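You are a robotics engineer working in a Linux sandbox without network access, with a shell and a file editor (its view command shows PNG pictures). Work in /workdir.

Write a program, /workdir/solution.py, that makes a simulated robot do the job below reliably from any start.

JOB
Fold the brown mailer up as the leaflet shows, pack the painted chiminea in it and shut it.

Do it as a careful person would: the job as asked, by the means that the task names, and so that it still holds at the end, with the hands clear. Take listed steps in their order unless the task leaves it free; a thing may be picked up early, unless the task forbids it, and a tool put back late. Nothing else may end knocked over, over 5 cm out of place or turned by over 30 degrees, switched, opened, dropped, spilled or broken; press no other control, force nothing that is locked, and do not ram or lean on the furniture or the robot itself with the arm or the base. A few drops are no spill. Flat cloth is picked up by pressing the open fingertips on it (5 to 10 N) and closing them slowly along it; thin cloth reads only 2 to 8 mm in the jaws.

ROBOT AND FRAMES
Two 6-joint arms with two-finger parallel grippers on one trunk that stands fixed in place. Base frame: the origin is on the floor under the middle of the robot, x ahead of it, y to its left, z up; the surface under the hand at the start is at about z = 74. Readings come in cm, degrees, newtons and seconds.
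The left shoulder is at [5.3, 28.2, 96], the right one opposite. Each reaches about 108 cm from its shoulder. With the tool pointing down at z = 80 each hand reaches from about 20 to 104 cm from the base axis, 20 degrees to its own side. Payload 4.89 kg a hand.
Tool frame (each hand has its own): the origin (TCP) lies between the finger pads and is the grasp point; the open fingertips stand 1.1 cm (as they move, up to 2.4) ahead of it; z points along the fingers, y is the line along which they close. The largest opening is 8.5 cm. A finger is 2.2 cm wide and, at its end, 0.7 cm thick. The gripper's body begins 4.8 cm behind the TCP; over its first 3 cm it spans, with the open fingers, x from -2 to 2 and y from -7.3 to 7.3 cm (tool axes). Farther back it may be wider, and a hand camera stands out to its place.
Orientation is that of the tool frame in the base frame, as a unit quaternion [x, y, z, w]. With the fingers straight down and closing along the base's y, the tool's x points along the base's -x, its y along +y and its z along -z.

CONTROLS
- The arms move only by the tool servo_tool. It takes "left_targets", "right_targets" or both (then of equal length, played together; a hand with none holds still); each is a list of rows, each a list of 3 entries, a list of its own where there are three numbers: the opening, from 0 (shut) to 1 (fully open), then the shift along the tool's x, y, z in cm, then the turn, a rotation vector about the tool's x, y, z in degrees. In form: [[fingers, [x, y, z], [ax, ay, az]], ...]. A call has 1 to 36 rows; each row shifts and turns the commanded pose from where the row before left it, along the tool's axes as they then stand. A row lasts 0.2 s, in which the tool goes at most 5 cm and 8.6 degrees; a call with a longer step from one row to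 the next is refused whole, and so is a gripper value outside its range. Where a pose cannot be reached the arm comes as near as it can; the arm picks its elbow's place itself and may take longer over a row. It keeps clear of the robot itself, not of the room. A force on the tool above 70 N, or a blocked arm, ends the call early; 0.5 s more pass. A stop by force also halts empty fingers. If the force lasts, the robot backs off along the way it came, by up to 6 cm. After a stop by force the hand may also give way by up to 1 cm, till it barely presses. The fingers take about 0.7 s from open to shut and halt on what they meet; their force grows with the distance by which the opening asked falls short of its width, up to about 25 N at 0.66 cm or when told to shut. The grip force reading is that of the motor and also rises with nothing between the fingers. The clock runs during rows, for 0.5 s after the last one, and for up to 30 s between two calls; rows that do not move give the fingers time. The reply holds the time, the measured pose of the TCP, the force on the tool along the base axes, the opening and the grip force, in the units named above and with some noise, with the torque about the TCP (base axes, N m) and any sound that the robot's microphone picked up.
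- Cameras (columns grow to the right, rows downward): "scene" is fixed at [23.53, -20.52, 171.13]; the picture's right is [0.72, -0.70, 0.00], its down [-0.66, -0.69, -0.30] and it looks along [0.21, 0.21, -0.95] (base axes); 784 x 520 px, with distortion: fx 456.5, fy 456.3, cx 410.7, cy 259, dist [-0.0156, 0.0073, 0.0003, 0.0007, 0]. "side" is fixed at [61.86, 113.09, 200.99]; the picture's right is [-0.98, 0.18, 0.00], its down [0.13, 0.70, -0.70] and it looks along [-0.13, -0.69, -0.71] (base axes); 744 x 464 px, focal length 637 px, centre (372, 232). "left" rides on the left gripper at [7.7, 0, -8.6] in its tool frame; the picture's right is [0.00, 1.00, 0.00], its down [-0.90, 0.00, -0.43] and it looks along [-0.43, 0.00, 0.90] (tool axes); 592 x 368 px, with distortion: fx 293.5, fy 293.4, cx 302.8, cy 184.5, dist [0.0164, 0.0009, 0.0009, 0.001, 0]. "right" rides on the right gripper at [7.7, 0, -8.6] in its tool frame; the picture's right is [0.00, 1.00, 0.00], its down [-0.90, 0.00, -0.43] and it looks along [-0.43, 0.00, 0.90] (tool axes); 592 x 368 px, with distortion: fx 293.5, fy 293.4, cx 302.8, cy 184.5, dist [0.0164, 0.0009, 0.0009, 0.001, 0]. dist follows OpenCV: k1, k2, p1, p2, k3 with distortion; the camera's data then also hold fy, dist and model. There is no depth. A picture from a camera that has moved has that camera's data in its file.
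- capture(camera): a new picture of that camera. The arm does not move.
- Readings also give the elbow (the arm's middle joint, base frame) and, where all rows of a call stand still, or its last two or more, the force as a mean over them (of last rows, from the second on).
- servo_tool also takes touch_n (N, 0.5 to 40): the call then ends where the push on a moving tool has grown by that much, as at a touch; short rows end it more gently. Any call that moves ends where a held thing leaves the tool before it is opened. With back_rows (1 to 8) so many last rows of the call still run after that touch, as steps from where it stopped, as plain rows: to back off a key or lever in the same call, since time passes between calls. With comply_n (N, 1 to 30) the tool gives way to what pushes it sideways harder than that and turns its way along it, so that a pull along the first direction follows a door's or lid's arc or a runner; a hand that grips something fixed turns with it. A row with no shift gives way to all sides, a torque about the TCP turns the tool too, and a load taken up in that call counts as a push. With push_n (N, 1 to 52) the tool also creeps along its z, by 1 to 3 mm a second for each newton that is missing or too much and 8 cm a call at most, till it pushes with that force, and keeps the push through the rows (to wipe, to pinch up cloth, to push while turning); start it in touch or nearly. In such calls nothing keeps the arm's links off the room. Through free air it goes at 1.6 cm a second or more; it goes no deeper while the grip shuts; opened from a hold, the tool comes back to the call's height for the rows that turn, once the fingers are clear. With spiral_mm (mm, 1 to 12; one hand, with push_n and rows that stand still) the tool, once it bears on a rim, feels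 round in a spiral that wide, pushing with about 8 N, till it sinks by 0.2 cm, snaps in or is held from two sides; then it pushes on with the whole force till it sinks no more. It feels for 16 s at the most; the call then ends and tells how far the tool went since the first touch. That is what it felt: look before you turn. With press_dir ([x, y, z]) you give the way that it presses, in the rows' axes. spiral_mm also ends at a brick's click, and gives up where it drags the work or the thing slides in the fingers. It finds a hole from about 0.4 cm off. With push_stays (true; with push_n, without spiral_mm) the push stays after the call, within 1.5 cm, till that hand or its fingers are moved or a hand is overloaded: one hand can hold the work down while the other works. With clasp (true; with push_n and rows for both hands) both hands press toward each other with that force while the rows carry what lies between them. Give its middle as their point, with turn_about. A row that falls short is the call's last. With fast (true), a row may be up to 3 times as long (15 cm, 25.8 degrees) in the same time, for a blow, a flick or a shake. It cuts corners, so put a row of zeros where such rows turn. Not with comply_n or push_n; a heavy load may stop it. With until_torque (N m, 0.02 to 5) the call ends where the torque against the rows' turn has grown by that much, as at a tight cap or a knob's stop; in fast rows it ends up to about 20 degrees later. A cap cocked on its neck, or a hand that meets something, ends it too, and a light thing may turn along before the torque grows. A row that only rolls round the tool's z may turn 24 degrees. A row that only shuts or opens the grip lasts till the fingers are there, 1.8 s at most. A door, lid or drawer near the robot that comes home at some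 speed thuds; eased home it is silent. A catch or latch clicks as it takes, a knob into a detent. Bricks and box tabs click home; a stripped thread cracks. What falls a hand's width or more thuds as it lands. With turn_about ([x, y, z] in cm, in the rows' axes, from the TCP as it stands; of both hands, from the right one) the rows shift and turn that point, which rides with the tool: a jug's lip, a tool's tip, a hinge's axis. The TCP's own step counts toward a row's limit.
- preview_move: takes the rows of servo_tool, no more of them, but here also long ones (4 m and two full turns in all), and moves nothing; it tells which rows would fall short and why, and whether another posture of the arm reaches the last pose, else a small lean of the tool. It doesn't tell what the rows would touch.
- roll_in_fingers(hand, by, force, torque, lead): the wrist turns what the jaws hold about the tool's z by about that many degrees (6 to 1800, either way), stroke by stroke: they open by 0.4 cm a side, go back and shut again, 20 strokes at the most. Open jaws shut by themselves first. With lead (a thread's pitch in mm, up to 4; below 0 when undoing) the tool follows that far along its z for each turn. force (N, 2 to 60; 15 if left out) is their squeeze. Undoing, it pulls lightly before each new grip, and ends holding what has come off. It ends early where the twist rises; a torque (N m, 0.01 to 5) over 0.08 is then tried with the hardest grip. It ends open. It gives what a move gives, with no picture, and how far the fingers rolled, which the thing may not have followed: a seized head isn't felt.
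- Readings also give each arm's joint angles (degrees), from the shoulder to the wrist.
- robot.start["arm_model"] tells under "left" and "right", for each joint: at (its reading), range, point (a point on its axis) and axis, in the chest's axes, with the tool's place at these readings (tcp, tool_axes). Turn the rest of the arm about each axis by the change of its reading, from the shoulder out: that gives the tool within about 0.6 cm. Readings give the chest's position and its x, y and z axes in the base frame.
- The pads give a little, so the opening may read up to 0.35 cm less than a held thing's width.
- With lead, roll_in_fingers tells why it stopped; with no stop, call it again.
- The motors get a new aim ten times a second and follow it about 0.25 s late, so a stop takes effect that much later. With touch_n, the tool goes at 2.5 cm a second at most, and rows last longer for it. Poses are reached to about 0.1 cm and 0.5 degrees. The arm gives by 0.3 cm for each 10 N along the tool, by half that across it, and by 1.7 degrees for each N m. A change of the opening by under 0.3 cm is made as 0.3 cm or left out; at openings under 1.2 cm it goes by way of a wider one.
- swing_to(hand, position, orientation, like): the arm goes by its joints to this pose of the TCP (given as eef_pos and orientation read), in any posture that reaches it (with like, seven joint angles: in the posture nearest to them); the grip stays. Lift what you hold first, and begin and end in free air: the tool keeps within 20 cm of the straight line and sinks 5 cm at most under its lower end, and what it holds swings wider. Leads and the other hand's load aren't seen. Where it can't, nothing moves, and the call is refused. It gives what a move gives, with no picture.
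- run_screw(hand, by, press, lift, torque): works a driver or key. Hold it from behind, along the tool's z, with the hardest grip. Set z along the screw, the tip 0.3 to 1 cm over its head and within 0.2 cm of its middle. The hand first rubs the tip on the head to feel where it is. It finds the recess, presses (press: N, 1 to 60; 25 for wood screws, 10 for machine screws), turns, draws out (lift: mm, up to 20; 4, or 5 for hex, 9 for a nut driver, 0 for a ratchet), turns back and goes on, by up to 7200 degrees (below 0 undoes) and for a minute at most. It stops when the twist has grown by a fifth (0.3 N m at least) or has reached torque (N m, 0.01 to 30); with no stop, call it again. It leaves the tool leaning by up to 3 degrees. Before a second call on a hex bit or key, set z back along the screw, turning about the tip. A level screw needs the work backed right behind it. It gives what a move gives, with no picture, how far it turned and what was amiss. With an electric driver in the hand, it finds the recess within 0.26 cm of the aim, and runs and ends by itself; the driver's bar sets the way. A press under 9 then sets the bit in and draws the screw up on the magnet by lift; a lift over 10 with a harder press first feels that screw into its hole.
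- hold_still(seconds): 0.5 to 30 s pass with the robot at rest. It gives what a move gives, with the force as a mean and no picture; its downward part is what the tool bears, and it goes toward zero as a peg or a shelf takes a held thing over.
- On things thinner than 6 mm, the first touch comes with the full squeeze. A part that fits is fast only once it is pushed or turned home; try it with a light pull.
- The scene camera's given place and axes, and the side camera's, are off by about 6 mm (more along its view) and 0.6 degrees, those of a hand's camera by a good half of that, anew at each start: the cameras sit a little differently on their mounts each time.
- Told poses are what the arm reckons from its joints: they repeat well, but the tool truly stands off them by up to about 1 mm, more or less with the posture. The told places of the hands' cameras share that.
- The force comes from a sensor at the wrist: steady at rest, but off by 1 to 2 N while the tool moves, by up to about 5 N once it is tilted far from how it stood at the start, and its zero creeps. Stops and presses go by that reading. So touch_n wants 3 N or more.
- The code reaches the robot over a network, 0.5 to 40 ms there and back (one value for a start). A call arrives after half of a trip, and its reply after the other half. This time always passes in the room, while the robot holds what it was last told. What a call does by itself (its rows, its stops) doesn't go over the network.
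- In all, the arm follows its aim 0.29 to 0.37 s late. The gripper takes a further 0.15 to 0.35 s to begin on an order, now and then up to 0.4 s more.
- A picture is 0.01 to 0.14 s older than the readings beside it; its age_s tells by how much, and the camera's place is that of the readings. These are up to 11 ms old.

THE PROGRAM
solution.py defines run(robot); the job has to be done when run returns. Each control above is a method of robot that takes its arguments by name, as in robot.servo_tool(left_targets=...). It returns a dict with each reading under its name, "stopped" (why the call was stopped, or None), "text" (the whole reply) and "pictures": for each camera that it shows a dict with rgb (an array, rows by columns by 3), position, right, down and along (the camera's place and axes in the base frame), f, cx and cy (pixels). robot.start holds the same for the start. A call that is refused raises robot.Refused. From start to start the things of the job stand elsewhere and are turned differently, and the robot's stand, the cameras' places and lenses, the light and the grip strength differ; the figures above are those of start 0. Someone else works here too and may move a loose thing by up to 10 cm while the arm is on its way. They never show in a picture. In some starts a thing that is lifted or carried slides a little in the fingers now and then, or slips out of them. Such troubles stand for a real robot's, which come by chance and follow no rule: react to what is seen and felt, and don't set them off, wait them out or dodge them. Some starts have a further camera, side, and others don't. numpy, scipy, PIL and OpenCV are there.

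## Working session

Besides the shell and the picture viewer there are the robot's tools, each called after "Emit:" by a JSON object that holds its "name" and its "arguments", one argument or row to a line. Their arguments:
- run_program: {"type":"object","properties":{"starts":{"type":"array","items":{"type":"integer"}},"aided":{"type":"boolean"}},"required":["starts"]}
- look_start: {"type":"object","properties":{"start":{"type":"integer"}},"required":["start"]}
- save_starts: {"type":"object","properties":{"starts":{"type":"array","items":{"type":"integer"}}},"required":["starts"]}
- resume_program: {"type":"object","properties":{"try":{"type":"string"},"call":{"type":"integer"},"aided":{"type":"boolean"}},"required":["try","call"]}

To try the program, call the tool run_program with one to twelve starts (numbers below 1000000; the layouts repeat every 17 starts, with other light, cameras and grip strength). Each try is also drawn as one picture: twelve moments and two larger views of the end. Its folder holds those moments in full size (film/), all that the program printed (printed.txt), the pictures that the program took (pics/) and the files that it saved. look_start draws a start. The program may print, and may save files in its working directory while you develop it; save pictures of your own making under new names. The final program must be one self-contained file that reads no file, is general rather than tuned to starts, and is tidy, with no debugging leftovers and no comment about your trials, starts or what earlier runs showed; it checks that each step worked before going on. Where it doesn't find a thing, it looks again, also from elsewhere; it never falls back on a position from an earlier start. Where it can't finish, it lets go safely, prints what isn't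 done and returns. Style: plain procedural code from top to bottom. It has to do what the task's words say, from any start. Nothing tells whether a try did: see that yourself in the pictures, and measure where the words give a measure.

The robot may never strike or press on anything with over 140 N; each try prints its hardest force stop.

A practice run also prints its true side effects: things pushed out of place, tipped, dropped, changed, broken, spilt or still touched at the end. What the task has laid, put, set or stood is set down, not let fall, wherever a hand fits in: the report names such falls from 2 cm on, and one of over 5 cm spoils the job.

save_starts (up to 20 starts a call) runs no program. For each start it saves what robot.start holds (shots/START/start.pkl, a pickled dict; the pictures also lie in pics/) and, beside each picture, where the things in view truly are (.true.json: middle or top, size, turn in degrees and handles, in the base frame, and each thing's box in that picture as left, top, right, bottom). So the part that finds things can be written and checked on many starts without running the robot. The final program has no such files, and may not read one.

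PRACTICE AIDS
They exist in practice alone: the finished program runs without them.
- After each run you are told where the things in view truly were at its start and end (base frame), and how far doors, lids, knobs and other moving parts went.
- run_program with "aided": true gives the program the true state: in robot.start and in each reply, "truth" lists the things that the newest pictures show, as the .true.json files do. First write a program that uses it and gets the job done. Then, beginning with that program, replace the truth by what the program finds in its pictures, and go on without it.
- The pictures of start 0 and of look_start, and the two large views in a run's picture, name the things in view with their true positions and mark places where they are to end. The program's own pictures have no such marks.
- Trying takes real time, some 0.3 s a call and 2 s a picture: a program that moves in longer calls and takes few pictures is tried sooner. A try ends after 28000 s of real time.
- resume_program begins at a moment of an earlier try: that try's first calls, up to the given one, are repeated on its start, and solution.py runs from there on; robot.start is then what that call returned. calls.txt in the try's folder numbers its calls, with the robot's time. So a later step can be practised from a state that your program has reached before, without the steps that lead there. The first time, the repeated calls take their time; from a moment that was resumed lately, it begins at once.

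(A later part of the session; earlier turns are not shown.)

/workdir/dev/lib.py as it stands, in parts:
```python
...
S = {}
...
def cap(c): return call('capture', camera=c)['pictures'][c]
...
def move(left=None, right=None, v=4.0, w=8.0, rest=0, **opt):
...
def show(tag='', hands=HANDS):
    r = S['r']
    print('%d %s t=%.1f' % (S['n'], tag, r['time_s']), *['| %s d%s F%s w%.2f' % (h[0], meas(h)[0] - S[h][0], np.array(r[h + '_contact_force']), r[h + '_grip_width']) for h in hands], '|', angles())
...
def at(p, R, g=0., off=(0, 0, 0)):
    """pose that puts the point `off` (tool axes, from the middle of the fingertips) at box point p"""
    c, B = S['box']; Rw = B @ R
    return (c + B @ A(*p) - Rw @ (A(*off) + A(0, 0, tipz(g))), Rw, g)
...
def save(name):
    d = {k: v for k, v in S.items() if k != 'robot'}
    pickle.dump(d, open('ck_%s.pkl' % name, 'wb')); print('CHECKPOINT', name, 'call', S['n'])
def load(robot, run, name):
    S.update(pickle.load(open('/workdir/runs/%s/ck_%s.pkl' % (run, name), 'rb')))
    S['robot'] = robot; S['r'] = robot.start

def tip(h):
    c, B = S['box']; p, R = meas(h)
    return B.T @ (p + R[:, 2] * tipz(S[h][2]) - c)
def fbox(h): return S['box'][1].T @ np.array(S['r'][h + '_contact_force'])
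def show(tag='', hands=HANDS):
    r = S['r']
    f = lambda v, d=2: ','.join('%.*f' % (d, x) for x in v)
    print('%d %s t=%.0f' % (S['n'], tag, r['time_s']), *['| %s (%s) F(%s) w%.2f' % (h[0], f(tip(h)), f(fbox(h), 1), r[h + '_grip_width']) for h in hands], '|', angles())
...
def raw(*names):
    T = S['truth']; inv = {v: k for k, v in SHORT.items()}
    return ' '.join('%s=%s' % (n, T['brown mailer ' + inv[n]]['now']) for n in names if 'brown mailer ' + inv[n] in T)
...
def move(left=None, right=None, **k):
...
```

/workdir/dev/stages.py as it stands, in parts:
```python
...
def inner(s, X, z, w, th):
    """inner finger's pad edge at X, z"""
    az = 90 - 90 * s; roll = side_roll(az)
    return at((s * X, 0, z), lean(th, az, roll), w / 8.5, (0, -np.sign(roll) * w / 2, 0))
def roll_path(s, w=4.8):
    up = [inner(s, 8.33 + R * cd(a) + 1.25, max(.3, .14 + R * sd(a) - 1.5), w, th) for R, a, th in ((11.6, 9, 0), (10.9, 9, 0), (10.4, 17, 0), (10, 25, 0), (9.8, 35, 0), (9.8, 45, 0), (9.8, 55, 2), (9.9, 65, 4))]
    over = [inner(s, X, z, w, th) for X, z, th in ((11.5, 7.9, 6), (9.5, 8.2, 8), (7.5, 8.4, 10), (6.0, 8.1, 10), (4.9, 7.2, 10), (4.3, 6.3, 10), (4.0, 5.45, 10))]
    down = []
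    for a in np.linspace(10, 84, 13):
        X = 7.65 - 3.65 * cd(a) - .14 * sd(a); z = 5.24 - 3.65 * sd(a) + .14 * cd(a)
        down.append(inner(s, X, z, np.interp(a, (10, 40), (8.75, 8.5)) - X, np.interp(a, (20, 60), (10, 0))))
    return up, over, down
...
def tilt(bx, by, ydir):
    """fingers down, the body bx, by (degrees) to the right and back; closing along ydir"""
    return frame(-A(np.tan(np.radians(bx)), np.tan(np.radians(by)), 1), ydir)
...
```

Emit:
{"name": "resume_program", "arguments": {
  "try": "046_start16",
  "call": 106,
  "aided": true
}}

```text
start 16: the program ran to its end; ended at 287 s after 34 calls; force stops 0; side effects: order box is still touched; picture: runs/047_start16/film.png
truly, at the start (base frame, cm): brown mailer middle [30.9, 16.0, 74.1], turned -79.0 degrees; painted chiminea middle [38.6, -10.2, 75.3], turned -70.0 degrees; brown mailer inside top [31.3, 16.1, 74.3], turned -79.0 degrees; mailer leaflet middle [70.3, 26.6, 87.3], turned -94.0 degrees; brown mailer right lid wing middle [47.6, 10.0, 74.1], turned to 0.0 degrees (shut 90.0, open 0.0); brown mailer right back ear middle [40.2, 7.4, 74.1], turned to 0.0 degrees (shut 90.0, open 0.0); brown mailer right inner wall middle [33.9, -0.3, 74.1], turned to 0.0 degrees (shut 90.0, open 0.0); brown mailer right wall top middle [33.4, 2.5, 74.1], turned to -0.0 degrees (shut 90.0, open 0.0); brown mailer left lid wing middle [44.3, 27.7, 74.1], turned to 0.0 degrees (shut 90.0, open 0.0); brown mailer right outer wall middle [32.9, 5.3, 74.1], turned to -0.0 degrees (shut 90.0, open 0.0); brown mailer tuck flap middle [52.9, 20.2, 74.1], turned to -0.0 degrees (shut 90.0, open 0.0); brown mailer lid middle [45.9, 18.8, 74.1], turned to -0.0 degrees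 (shut 90.0, open 0.0); brown mailer left back ear middle [36.4, 27.5, 74.1], turned to 0.0 degrees (shut 90.0, open 0.0); brown mailer back wall middle [38.5, 17.5, 74.1], turned to -0.0 degrees (shut 90.0, open 0.0); brown mailer right front ear middle [25.3, 4.6, 74.1], turned to -0.0 degrees (shut 90.0, open 0.0); brown mailer left inner wall middle [27.8, 32.3, 74.1], turned to -0.0 degrees (shut 90.0, open 0.0)
truly, at the end (base frame, cm): brown mailer middle [43.2, 12.0, 74.1], turned -90.0 degrees; painted chiminea middle [50.0, -23.2, 75.3], turned 0.0 degrees; brown mailer inside top [43.6, 12.0, 74.3], turned -90.0 degrees; brown mailer right front ear middle [40.1, 4.2, 76.7], turned to 93.4 degrees (shut 90.0, open 0.0); brown mailer right back ear middle [46.2, 4.2, 76.7], turned to 93.6 degrees (shut 90.0, open 0.0); brown mailer right outer wall middle [43.1, 1.1, 74.2], turned to 0.1 degrees (shut 90.0, open 0.0); brown mailer front wall middle [37.9, 12.1, 76.7], turned to 87.6 degrees (shut 90.0, open 0.0); brown mailer right wall top middle [43.1, -1.8, 74.2], turned to -0.6 degrees (shut 90.0, open 0.0); brown mailer back wall middle [48.5, 12.0, 76.7], turned to 86.6 degrees (shut 90.0, open 0.0); brown mailer right inner wall middle [43.1, -4.3, 75.3], turned to 26.9 degrees (shut 90.0, open 0.0); brown mailer left outer wall middle [43.2, 22.9, 74.2], turned to 0.1 degrees (shut 90.0, open 0.0); brown mailer left front ear middle [36.4, 21.7, 76.5], turned to -43.5 degrees (shut 90.0, open 0.0); brown mailer right lid wing middle [50.7, 3.0, 83.8], turned to -1.2 degrees (shut 90.0, open 0.0); brown mailer left back ear middle [50.1, 21.6, 76.5], turned to -44.5 degrees (shut 90.0, open 0.0); brown mailer lid middle [50.7, 12.0, 83.8], turned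 to -21.4 degrees (shut 90.0, open 0.0); brown mailer left wall top middle [43.2, 25.8, 74.2], turned to -0.0 degrees (shut 90.0, open 0.0)
truly, parts that move: brown mailer right lid wing turns from 90 (shut) to 0 (open) degrees: 0 at the start, -1.3 to 0 on the way, -1.2 at the end; brown mailer right back ear turns from 90 (shut) to 0 (open) degrees: 0 at the start, -44.6 to 167.4 on the way, 93.6 at the end; brown mailer right inner wall turns from 90 (shut) to 0 (open) degrees: 0 at the start, 0 to 59.2 on the way, 26.9 at the end; brown mailer right wall top turns from 90 (shut) to 0 (open) degrees: -0 at the start, -0.6 to 14.9 on the way, -0.6 at the end; brown mailer left lid wing turns from 90 (shut) to 0 (open) degrees: 0 at the start, 0 to 0.3 on the way, 0.2 at the end; brown mailer right outer wall turns from 90 (shut) to 0 (open) degrees: -0 at the start, -0.1 to 7.1 on the way, 0.1 at the end; brown mailer tuck flap turns from 90 (shut) to 0 (open) degrees: -0 at the start, -0 to 5.3 on the way, 5.3 at the end; brown mailer lid turns from 90 (shut) to 0 (open) degrees: -0 at the start, -21.5 to -0 on the way, -21.4 at the end
   116 z0 0.04 u -0.40 N8.4 -> z3.24 N10.0 Z5.0 Ro=-0.1 Rt=14.4 Ri=24.2 free Ro=0.0 Rt=-0.3 Ri=6.8
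   123 z0 0.04 u -0.41 N6.1 -> z3.81 N4.0 Z1.6 Ro=1.0 Rt=14.9 Ri=36.1
   124 up [-4.39  0.01  3.9 ] [1.8 0.  1.3] Ro=7.1 Rt=12.5 Ri=59.2 err [0.  0.1] -0
125 ski t=271 | r (22.80,0.01,7.18) F(-0.3,0.6,-0.4) w6.44 | F=88 B=87 lid=-21 tuck=5? LFe=-44 RFe=96 LBe=-44 RBe=95 Ri=27 Rw=-1? box [43.2, 12.0, 74.1] -90.0 t0
CHECKPOINT d call 125
126 over t=275 | r (8.37,-0.06,7.65) F(0.1,0.5,0.1) w4.85 | F=88 B=87 lid=-21 tuck=5? LFe=-44 RFe=96 LBe=-44 RBe=95 Ri=27 Rw=-1 box [43.2, 12.0, 74.1] -90.0 t0
127  t=277 | r (6.34,-0.02,3.59) F(0.0,0.8,0.5) w4.46 | F=88 B=87 lid=-21 tuck=5? LFe=-44 RFe=96 LBe=-44 RBe=95 Ri=27 Rw=-1 box [43.2, 12.0, 74.1] -90.0 t0
129  t=279 | r (6.58,-0.02,2.82) F(-0.2,0.8,-0.3) w3.73 | F=88 B=87 lid=-21 tuck=5? LFe=-44 RFe=96 LBe=-44 RBe=95 Ri=27 Rw=-1 box [43.2, 12.0, 74.1] -90.0 t0
131  t=281 | r (7.08,-0.04,2.17) F(-0.4,0.5,0.0) w2.81 | F=88 B=87 lid=-21 tuck=5? LFe=-44 RFe=96 LBe=-44 RBe=95 Ri=27 Rw=-1 box [43.2, 12.0, 74.1] -90.0 t0
133  t=282 | r (7.40,-0.03,1.84) F(-0.6,0.3,-0.1) w2.11 | F=88 B=87 lid=-21 tuck=5? LFe=-44 RFe=96 LBe=-44 RBe=95 Ri=27 Rw=-1 box [43.2, 12.0, 74.1] -90.0 t0
135  t=284 | r (7.77,0.00,1.65) F(-0.3,0.6,-0.8) w1.39 | F=88 B=87 lid=-21 tuck=5? LFe=-44 RFe=96 LBe=-44 RBe=95 Ri=27 Rw=-1 box [43.2, 12.0, 74.1] -90.0 t0
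137 pinch t=285 | r (7.88,-0.00,1.59) F(-0.4,0.7,-0.6) w0.82 | F=88 B=87 lid=-21 tuck=5? LFe=-44 RFe=95 LBe=-44 RBe=95 Ri=27 Rw=-1 box [43.2, 12.0, 74.1] -90.0 t0
CHECKPOINT e call 138
139 open t=287 | r (8.00,-0.06,1.56) F(-0.5,0.8,-0.1) w6.04 | F=88 B=87 lid=-21 tuck=5? LFe=-44 RFe=93 LBe=-44 RBe=94 Ri=27 Rw=-1 box [43.2, 12.0, 74.1] -90.0 t0
```

```bash
cd /workdir; cat > solution.py <<'E'
import sys; sys.path.insert(0,'/workdir/dev')
from stages import *
def run(robot):
    load(robot,'047_start16','d')
    s=1;h='right'
    up,over,down=roll_path(s)
    move(right=[inner(s,21.5,5,4.8,0),inner(s,21,.8,4.8,0)],rest=2)
    move(right=[inner(s,19.2,1.0,4.8,0),inner(s,18.2,2.4,4.8,0)],v=.5); show('pick',[h])
    move(right=up[4:]+over[:4],v=1,rest=2); show('over',[h])
    for k in (over[4:]+down[:3],down[3:6],down[6:9],down[9:11],down[11:]):
        r=move(right=k,v=2,rest=2); show('',[h]); cap('right')
        if r['stopped']: break
    move(right=[inner(s,7.5,1.6,0.9,0)],rest=4); show('pinch',[h]); cap('right'); save('e')
    move(right=[inner(s,5,1.6,6,0)],rest=4); show('open',[h]); cap('right')
E
```

```text
(no output)
```

Emit:
{"name": "resume_program", "arguments": {
  "try": "047_start16",
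  "call": 125,
  "aided": true
}}

```text
start 16: the program ran to its end; ended at 294 s after 17 calls; force stops 0; side effects: order box is still touched; order box right inner is still touched; picture: runs/048_start16/film.png
truly, at the start (base frame, cm): brown mailer middle [30.9, 16.0, 74.1], turned -79.0 degrees; painted chiminea middle [38.6, -10.2, 75.3], turned -70.0 degrees; brown mailer inside top [31.3, 16.1, 74.3], turned -79.0 degrees; mailer leaflet middle [70.3, 26.6, 87.3], turned -94.0 degrees; brown mailer right lid wing middle [47.6, 10.0, 74.1], turned to 0.0 degrees (shut 90.0, open 0.0); brown mailer right back ear middle [40.2, 7.4, 74.1], turned to 0.0 degrees (shut 90.0, open 0.0); brown mailer right inner wall middle [33.9, -0.3, 74.1], turned to 0.0 degrees (shut 90.0, open 0.0); brown mailer right wall top middle [33.4, 2.5, 74.1], turned to -0.0 degrees (shut 90.0, open 0.0); brown mailer left lid wing middle [44.3, 27.7, 74.1], turned to 0.0 degrees (shut 90.0, open 0.0); brown mailer right outer wall middle [32.9, 5.3, 74.1], turned to -0.0 degrees (shut 90.0, open 0.0); brown mailer tuck flap middle [52.9, 20.2, 74.1], turned to -0.0 degrees (shut 90.0, open 0.0); brown mailer lid middle [45.9, 18.8, 74.1], turned to -0.0 degrees (shut 90.0, open 0.0); brown mailer left back ear middle [36.4, 27.5, 74.1], turned to 0.0 degrees (shut 90.0, open 0.0); brown mailer back wall middle [38.5, 17.5, 74.1], turned to -0.0 degrees (shut 90.0, open 0.0); brown mailer right front ear middle [25.3, 4.6, 74.1], turned to -0.0 degrees (shut 90.0, open 0.0); brown mailer left inner wall middle [27.8, 32.3, 74.1], turned to -0.0 degrees (shut 90.0, open 0.0)
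truly, at the end (base frame, cm): brown mailer middle [43.2, 12.0, 74.1], turned -90.0 degrees; painted chiminea middle [50.0, -23.2, 75.3], turned 0.0 degrees; brown mailer inside top [43.6, 12.0, 74.3], turned -90.0 degrees; brown mailer right outer wall middle [43.1, 3.5, 76.7], turned to 86.4 degrees (shut 90.0, open 0.0); brown mailer right inner wall middle [43.1, 5.3, 77.9], turned to 111.0 degrees (shut 90.0, open 0.0); brown mailer right wall top middle [43.1, 3.5, 79.5], turned to 33.1 degrees (shut 90.0, open 0.0); brown mailer right front ear middle [40.1, 4.0, 76.6], turned to 89.1 degrees (shut 90.0, open 0.0); brown mailer front wall middle [37.9, 12.0, 76.7], turned to 87.9 degrees (shut 90.0, open 0.0); brown mailer back wall middle [48.5, 12.0, 76.7], turned to 87.0 degrees (shut 90.0, open 0.0); brown mailer left outer wall middle [43.2, 22.9, 74.2], turned to 0.1 degrees (shut 90.0, open 0.0); brown mailer left front ear middle [36.4, 21.7, 76.5], turned to -43.5 degrees (shut 90.0, open 0.0); brown mailer left back ear middle [50.1, 21.6, 76.5], turned to -44.5 degrees (shut 90.0, open 0.0); brown mailer lid middle [50.7, 12.0, 83.8], turned to -21.4 degrees (shut 90.0, open 0.0); brown mailer left wall top middle [43.2, 25.8, 74.2], turned to -0.0 degrees (shut 90.0, open 0.0); brown mailer left lid wing middle [50.7, 21.0, 83.9], turned to 0.2 degrees (shut 90.0, open 0.0); brown mailer left inner wall middle [43.2, 28.6, 74.2], turned to -0.0 degrees (shut 90.0, open 0.0)
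truly, parts that move: brown mailer right lid wing turns from 90 (shut) to 0 (open) degrees: 0 at the start, -1.2 to 0 on the way, -1.2 at the end; brown mailer right back ear turns from 90 (shut) to 0 (open) degrees: 0 at the start, 0 to 94.6 on the way, 89 at the end; brown mailer right inner wall turns from 90 (shut) to 0 (open) degrees: 0 at the start, 0 to 138.1 on the way, 111 at the end; brown mailer right wall top turns from 90 (shut) to 0 (open) degrees: -0 at the start, -0.3 to 51.7 on the way, 33.1 at the end; brown mailer left lid wing turns from 90 (shut) to 0 (open) degrees: 0 at the start, 0 to 0.3 on the way, 0.2 at the end; brown mailer right outer wall turns from 90 (shut) to 0 (open) degrees: -0 at the start, -0.1 to 90.6 on the way, 86.4 at the end; brown mailer tuck flap turns from 90 (shut) to 0 (open) degrees: -0 at the start, -0 to -0 on the way, -0 at the end; brown mailer lid turns from 90 (shut) to 0 (open) degrees: -0 at the start, -21.4 to -0 on the way, -21.4 at the end
127 pick t=275 | r (20.69,0.05,2.51) F(3.4,-0.1,2.0) w4.92 | F=88 B=87 lid=-21 tuck=5? LFe=-44 RFe=96 LBe=-44 RBe=95 Rt=5 Ri=46 Rw=-1? box [43.2, 12.0, 74.1] -90.0 t0
128 over t=280 | r (8.35,-0.02,7.65) F(0.9,1.1,0.8) w4.85 | F=88 B=87 lid=-21 tuck=5? LFe=-44 RFe=96 LBe=-44 RBe=95 Ro=83 Rt=10 Ri=56 Rw=-1 box [43.2, 12.0, 74.1] -90.0 t0
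129  t=282 | r (6.31,-0.06,3.63) F(-0.2,1.5,1.7) w4.55 | F=88 B=87 lid=-21 tuck=5? LFe=-44 RFe=96 LBe=-44 RBe=95 Ro=91 Rt=13 Ri=102 Rw=-1 box [43.2, 12.0, 74.1] -90.0 t0
131  t=284 | r (6.68,-0.06,2.83) F(1.8,1.8,1.3) w3.53 | F=88 B=87 lid=-21 tuck=5? LFe=-44 RFe=96 LBe=-44 RBe=95 Ro=91 Rt=8 Ri=124 Rw=-1 box [43.2, 12.0, 74.1] -90.0 t0
133  t=286 | r (7.05,-0.05,2.21) F(-0.1,1.0,1.5) w2.87 | F=88 B=87 lid=-21 tuck=5? LFe=-44 RFe=92 LBe=-44 RBe=92 Ro=90 Rt=8 Ri=137 Rw=-1 box [43.2, 12.0, 74.1] -90.0 t0
135  t=288 | r (7.33,-0.04,1.98) F(-1.2,-0.5,4.4) w2.28 | F=88 B=87 lid=-21 tuck=5? LFe=-44 RFe=90 LBe=-44 RBe=90 Ro=90 Rt=16 Ri=138 Rw=-1 box [43.2, 12.0, 74.1] -90.0 t0
137  t=290 | r (7.69,-0.04,1.78) F(-1.8,0.2,3.2) w1.55 | F=88 B=87 lid=-21 tuck=5? LFe=-44 RFe=90 LBe=-44 RBe=90 Ro=90 Rt=39 Ri=129 Rw=-1 box [43.2, 12.0, 74.1] -90.0 t0
139 pinch t=292 | r (7.93,-0.03,1.60) F(-3.0,0.7,0.6) w1.12 | F=88 B=87 lid=-21 tuck=5? LFe=-44 RFe=90 LBe=-44 RBe=90 Ro=91 Rt=52 Ri=124 Rw=-1 box [43.2, 12.0, 74.1] -90.0 t0
CHECKPOINT e call 140
141 open t=294 | r (7.94,-0.00,1.61) F(-1.5,0.2,-0.4) w6.04 | F=88 B=87 lid=-21 tuck=5? LFe=-44 RFe=89 LBe=-44 RBe=89 Ro=86 Rt=33 Ri=111 Rw=-1 box [43.2, 12.0, 74.1] -90.0 t0
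```

```bash
cd /workdir; cat >> dev/stages.py <<'E'
def astride(s, Y, z, th, w):
    return at((s * 7.99, Y, z), tilt(0, -th, (-1, 0, 0)), w / 8.5)
E
cat > solution.py <<'E'
import sys; sys.path.insert(0,'/workdir/dev')
from stages import *
def run(robot):
    load(robot,'048_start16','e')
    s=1;h='right'
    move(right=[astride(s,0,1.9,0,1.3),astride(s,1.3,2.1,21,1.3),astride(s,2.6,2.3,42,1.3)],v=1,w=5,rest=2); show('lean',[h]); cap('right'); save('f')
    for z in np.arange(2.0,.3,-.2):
        r=move(right=[astride(s,2.6,z,42,1.3)],rest=2); print('%.1f'%z,tip(h),fbox(h),raw('Ro','Rt','Ri'),S['r']['right_grip_width'])
        if r['stopped'] or fbox(h)[2]>38: break
    cap('right'); cap('side')
    move(right=[astride(s,2.6,2.5,42,4)],rest=3); show('open',[h]); cap('right')
E
```

```text
(no output)
```

Emit:
{"name": "resume_program", "arguments": {
  "try": "048_start16",
  "call": 140,
  "aided": true
}}

```text
start 16: the program ran to its end; ended at 309 s after 15 calls; force stops 0; side effects: order box is still touched; order box right inner is still touched; picture: runs/049_start16/film.png
truly, at the start (base frame, cm): brown mailer middle [30.9, 16.0, 74.1], turned -79.0 degrees; painted chiminea middle [38.6, -10.2, 75.3], turned -70.0 degrees; brown mailer inside top [31.3, 16.1, 74.3], turned -79.0 degrees; mailer leaflet middle [70.3, 26.6, 87.3], turned -94.0 degrees; brown mailer right lid wing middle [47.6, 10.0, 74.1], turned to 0.0 degrees (shut 90.0, open 0.0); brown mailer right back ear middle [40.2, 7.4, 74.1], turned to 0.0 degrees (shut 90.0, open 0.0); brown mailer right inner wall middle [33.9, -0.3, 74.1], turned to 0.0 degrees (shut 90.0, open 0.0); brown mailer right wall top middle [33.4, 2.5, 74.1], turned to -0.0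 degrees (shut 90.0, open 0.0); brown mailer left lid wing middle [44.3, 27.7, 74.1], turned to 0.0 degrees (shut 90.0, open 0.0); brown mailer right outer wall middle [32.9, 5.3, 74.1], turned to -0.0 degrees (shut 90.0, open 0.0); brown mailer tuck flap middle [52.9, 20.2, 74.1], turned to -0.0 degrees (shut 90.0, open 0.0); brown mailer lid middle [45.9, 18.8, 74.1], turned to -0.0 degrees (shut 90.0, open 0.0); brown mailer left back ear middle [36.4, 27.5, 74.1], turned to 0.0 degrees (shut 90.0, open 0.0); brown mailer back wall middle [38.5, 17.5, 74.1], turned to -0.0 degrees (shut 90.0, open 0.0); brown mailer right front ear middle [25.3, 4.6, 74.1], turned to -0.0 degrees (shut 90.0, open 0.0); brown mailer left inner wall middle [27.8, 32.3, 74.1], turned to -0.0 degrees (shut 90.0, open 0.0)
truly, at the end (base frame, cm): brown mailer middle [43.2, 11.9, 74.1], turned -90.0 degrees; painted chiminea middle [50.0, -23.2, 75.3], turned 0.0 degrees; brown mailer inside top [43.6, 11.9, 74.3], turned -90.0 degrees; brown mailer right inner wall middle [43.2, 5.0, 77.6], turned to 113.0 degrees (shut 90.0, open 0.0); brown mailer right wall top middle [43.2, 3.7, 79.5], turned to 40.4 degrees (shut 90.0, open 0.0); brown mailer right outer wall middle [43.2, 3.5, 76.7], turned to 88.0 degrees (shut 90.0, open 0.0); brown mailer right front ear middle [40.2, 3.9, 76.6], turned to 89.2 degrees (shut 90.0, open 0.0); brown mailer front wall middle [38.0, 11.9, 76.7], turned to 88.0 degrees (shut 90.0, open 0.0); brown mailer back wall middle [48.5, 11.9, 76.7], turned to 87.2 degrees (shut 90.0, open 0.0); brown mailer right lid wing middle [50.8, 2.9, 83.9], turned to -1.1 degrees (shut 90.0, open 0.0); brown mailer left outer wall middle [43.2, 22.8, 74.2], turned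 to 0.5 degrees (shut 90.0, open 0.0); brown mailer left front ear middle [36.5, 21.5, 76.5], turned to -43.5 degrees (shut 90.0, open 0.0); brown mailer left back ear middle [50.1, 21.5, 76.5], turned to -44.5 degrees (shut 90.0, open 0.0); brown mailer lid middle [50.7, 11.9, 83.8], turned to -21.4 degrees (shut 90.0, open 0.0); brown mailer left wall top middle [43.2, 25.7, 74.2], turned to -0.0 degrees (shut 90.0, open 0.0); brown mailer left lid wing middle [50.7, 21.0, 83.9], turned to 0.2 degrees (shut 90.0, open 0.0)
truly, parts that move: brown mailer right lid wing turns from 90 (shut) to 0 (open) degrees: 0 at the start, -1.2 to 0 on the way, -1.1 at the end; brown mailer right back ear turns from 90 (shut) to 0 (open) degrees: 0 at the start, 0 to 94.6 on the way, 89.9 at the end; brown mailer right inner wall turns from 90 (shut) to 0 (open) degrees: 0 at the start, 0 to 138.1 on the way, 113 at the end; brown mailer right wall top turns from 90 (shut) to 0 (open) degrees: -0 at the start, -0 to 56.8 on the way, 40.4 at the end; brown mailer left lid wing turns from 90 (shut) to 0 (open) degrees: 0 at the start, 0 to 0.2 on the way, 0.2 at the end; brown mailer right outer wall turns from 90 (shut) to 0 (open) degrees: -0 at the start, -0 to 90.6 on the way, 88 at the end; brown mailer tuck flap turns from 90 (shut) to 0 (open) degrees: -0 at the start, -0 to -0 on the way, -0 at the end; brown mailer lid turns from 90 (shut) to 0 (open) degrees: -0 at the start, -21.4 to -0 on the way, -21.4 at the end
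141 lean t=296 | r (7.87,2.46,2.38) F(-3.1,-1.0,2.1) w1.39 | F=88 B=87 lid=-21 tuck=5? LFe=-44 RFe=90 LBe=-44 RBe=90? Ro=91 Rt=46 Ri=126 Rw=-1 box [43.2, 11.9, 74.1] -90.0 t0
CHECKPOINT f call 142
2.0 [7.89 2.53 2.03] [-2.9  1.3  2.6] Ro=90.6 Rt=47.1 Ri=125.3 1.35
1.8 [7.94 2.57 1.88] [-2.7 -0.2  2.2] Ro=90.6 Rt=48.2 Ri=124.9 1.35
1.6 [7.9  2.54 1.63] [-2.   0.9  2.2] Ro=90.6 Rt=48.9 Ri=124.5 1.35
1.4 [7.93 2.57 1.46] [-2.2  1.1  2.5] Ro=90.6 Rt=49.3 Ri=124.4 1.35
1.2 [7.91 2.54 1.31] [-1.7  0.8  2.1] Ro=90.6 Rt=49.5 Ri=124.2 1.35
1.0 [7.92 2.59 1.13] [-0.7  1.8  4. ] Ro=90.6 Rt=50.0 Ri=123.9 1.35
0.8 [7.91 2.56 1.08] [-0.4  1.2  7.4] Ro=90.5 Rt=50.7 Ri=123.3 1.35
0.6 [7.92 2.56 1.02] [ 0.2  1.4 12.2] Ro=90.5 Rt=54.0 Ri=120.2 1.35
0.4 [7.91 2.57 1.  ] [-1.3 -1.7 15.5] Ro=90.1 Rt=56.7 Ri=117.6 1.35
154 open t=309 | r (7.95,2.62,2.51) F(-0.3,1.0,0.3) w4.03 | F=88 B=87 lid=-21 tuck=5? LFe=-44 RFe=89 LBe=-44 RBe=90? Ro=88 Rt=40 Ri=113 Rw=-1 box [43.2, 11.9, 74.1] -90.0 t0
```

```bash
cd /workdir; cat > solution.py <<'E'
import sys; sys.path.insert(0,'/workdir/dev')
from stages import *
def run(robot):
    load(robot,'048_start16','e')
    s=1;h='right'
    move(right=[astride(s,0,1.9,0,1.3),astride(s,1.5,2.3,25,1.3),astride(s,3,2.7,50,1.3)],v=1,w=5,rest=2); show('lean',[h]); cap('left')
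    for z in np.arange(2.3,-.5,-.25):
        r=move(right=[astride(s,3,z,50,1.3)],rest=2); print('%.1f'%z,tip(h),fbox(h),raw('Ro','Rt','Ri'),S['r']['right_grip_width'])
        if r['stopped'] or fbox(h)[2]>42: break
    cap('right'); cap('scene')
    move(right=[astride(s,3,2.7,50,4)],rest=3); show('open',[h]); cap('right'); save('f')
E
```

```text
(no output)
```

Emit:
{"name": "resume_program", "arguments": {
  "try": "048_start16",
  "call": 140,
  "aided": true
}}

```text
start 16: the program ran to its end; ended at 312 s after 17 calls; force stops 0; side effects: order box is still touched; order box right inner is still touched; picture: runs/050_start16/film.png
truly, at the start (base frame, cm): brown mailer middle [30.9, 16.0, 74.1], turned -79.0 degrees; painted chiminea middle [38.6, -10.2, 75.3], turned -70.0 degrees; brown mailer inside top [31.3, 16.1, 74.3], turned -79.0 degrees; mailer leaflet middle [70.3, 26.6, 87.3], turned -94.0 degrees; brown mailer right lid wing middle [47.6, 10.0, 74.1], turned to 0.0 degrees (shut 90.0, open 0.0); brown mailer right back ear middle [40.2, 7.4, 74.1], turned to 0.0 degrees (shut 90.0, open 0.0); brown mailer right inner wall middle [33.9, -0.3, 74.1], turned to 0.0 degrees (shut 90.0, open 0.0); brown mailer right wall top middle [33.4, 2.5, 74.1], turned to -0.0 degrees (shut 90.0, open 0.0); brown mailer left lid wing middle [44.3, 27.7, 74.1], turned to 0.0 degrees (shut 90.0, open 0.0); brown mailer right outer wall middle [32.9, 5.3, 74.1], turned to -0.0 degrees (shut 90.0, open 0.0); brown mailer tuck flap middle [52.9, 20.2, 74.1], turned to -0.0 degrees (shut 90.0, open 0.0); brown mailer lid middle [45.9, 18.8, 74.1], turned to -0.0 degrees (shut 90.0, open 0.0); brown mailer left back ear middle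 [36.4, 27.5, 74.1], turned to 0.0 degrees (shut 90.0, open 0.0); brown mailer back wall middle [38.5, 17.5, 74.1], turned to -0.0 degrees (shut 90.0, open 0.0); brown mailer right front ear middle [25.3, 4.6, 74.1], turned to -0.0 degrees (shut 90.0, open 0.0); brown mailer left inner wall middle [27.8, 32.3, 74.1], turned to -0.0 degrees (shut 90.0, open 0.0)
truly, at the end (base frame, cm): brown mailer middle [43.2, 12.0, 74.1], turned -90.0 degrees; painted chiminea middle [50.0, -23.2, 75.3], turned 0.0 degrees; brown mailer inside top [43.6, 12.0, 74.3], turned -90.0 degrees; brown mailer right inner wall middle [43.2, 5.1, 77.5], turned to 102.8 degrees (shut 90.0, open 0.0); brown mailer right wall top middle [43.2, 3.7, 79.5], turned to 51.4 degrees (shut 90.0, open 0.0); brown mailer right outer wall middle [43.2, 3.5, 76.7], turned to 87.6 degrees (shut 90.0, open 0.0); brown mailer right front ear middle [40.2, 3.9, 76.6], turned to 89.2 degrees (shut 90.0, open 0.0); brown mailer front wall middle [38.0, 12.0, 76.7], turned to 88.0 degrees (shut 90.0, open 0.0); brown mailer back wall middle [48.5, 12.0, 76.7], turned to 87.2 degrees (shut 90.0, open 0.0); brown mailer right lid wing middle [50.7, 2.9, 83.9], turned to -1.1 degrees (shut 90.0, open 0.0); brown mailer left outer wall middle [43.2, 22.9, 74.2], turned to 0.1 degrees (shut 90.0, open 0.0); brown mailer left front ear middle [36.5, 21.6, 76.5], turned to -43.5 degrees (shut 90.0, open 0.0); brown mailer left back ear middle [50.0, 21.5, 76.5], turned to -44.5 degrees (shut 90.0, open 0.0); brown mailer lid middle [50.7, 12.0, 83.8], turned to -21.4 degrees (shut 90.0, open 0.0); brown mailer left wall top middle [43.2, 25.7, 74.2], turned to -0.0 degrees (shut 90.0, open 0.0); brown mailer left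 lid wing middle [50.7, 21.0, 83.9], turned to 0.2 degrees (shut 90.0, open 0.0)
truly, parts that move: brown mailer right lid wing turns from 90 (shut) to 0 (open) degrees: 0 at the start, -1.1 to 0 on the way, -1.1 at the end; brown mailer right back ear turns from 90 (shut) to 0 (open) degrees: 0 at the start, 0 to 0 on the way, 0 at the end; brown mailer right inner wall turns from 90 (shut) to 0 (open) degrees: 0 at the start, 0 to 126.5 on the way, 102.8 at the end; brown mailer right wall top turns from 90 (shut) to 0 (open) degrees: -0 at the start, -0 to 71.2 on the way, 51.4 at the end; brown mailer left lid wing turns from 90 (shut) to 0 (open) degrees: 0 at the start, 0 to 0.2 on the way, 0.2 at the end; brown mailer right outer wall turns from 90 (shut) to 0 (open) degrees: -0 at the start, -0 to 90.6 on the way, 87.6 at the end; brown mailer tuck flap turns from 90 (shut) to 0 (open) degrees: -0 at the start, -0 to 5.2 on the way, 5.2 at the end; brown mailer lid turns from 90 (shut) to 0 (open) degrees: -0 at the start, -21.4 to -0 on the way, -21.4 at the end
141 lean t=296 | r (7.91,2.81,2.68) F(-4.2,-1.8,1.2) w1.39 | F=88 B=87 lid=-21 tuck=5? LFe=-44 RFe=90 LBe=-44 RBe=90? Ro=91 Rt=45 Ri=126 Rw=-1? box [43.2, 12.0, 74.1] -90.0 t0
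2.3 [7.94 2.95 2.43] [-3.2  0.5  3.2] Ro=90.6 Rt=47.6 Ri=125.3 1.39
2.0 [7.91 3.01 2.08] [-2.5  0.4  2.9] Ro=90.6 Rt=48.5 Ri=124.8 1.35
1.8 [7.92 3.   1.99] [-1.8  1.   6.1] Ro=90.6 Rt=49.5 Ri=124.1 1.35
1.5 [7.91 2.99 1.92] [-1.   1.7 10.2] Ro=90.5 Rt=50.6 Ri=123.2 1.35
1.3 [7.91 2.94 1.72] [-1.7  2.1 12.7] Ro=89.6 Rt=66.4 Ri=108.3 1.35
1.0 [7.9  2.93 1.64] [-3.4  1.8 18.6] Ro=89.4 Rt=70.4 Ri=104.4 1.35
0.8 [7.89 2.91 1.6 ] [-2.4  0.1 24.3] Ro=89.4 Rt=70.6 Ri=104.3 1.35
0.5 [7.89 2.89 1.56] [-1.6  0.7 29.5] Ro=89.4 Rt=70.7 Ri=104.1 1.35
0.3 [7.89 2.87 1.52] [-1.8  0.9 35. ] Ro=89.4 Rt=70.9 Ri=103.9 1.35
0.0 [7.88 2.84 1.5 ] [-1.5  1.5 40.1] Ro=89.4 Rt=71.1 Ri=103.7 1.35
-0.2 [7.89 2.81 1.45] [-1.5  2.  45.4] Ro=89.4 Rt=71.2 Ri=103.4 1.39
156 open t=312 | r (7.93,2.96,2.66) F(0.0,0.6,0.4) w3.96 | F=88 B=87 lid=-21 tuck=5? LFe=-44 RFe=89 LBe=-44 RBe=90? Ro=88 Rt=51 Ri=103 Rw=-1 box [43.2, 12.0, 74.1] -90.0 t0
CHECKPOINT f call 157
```

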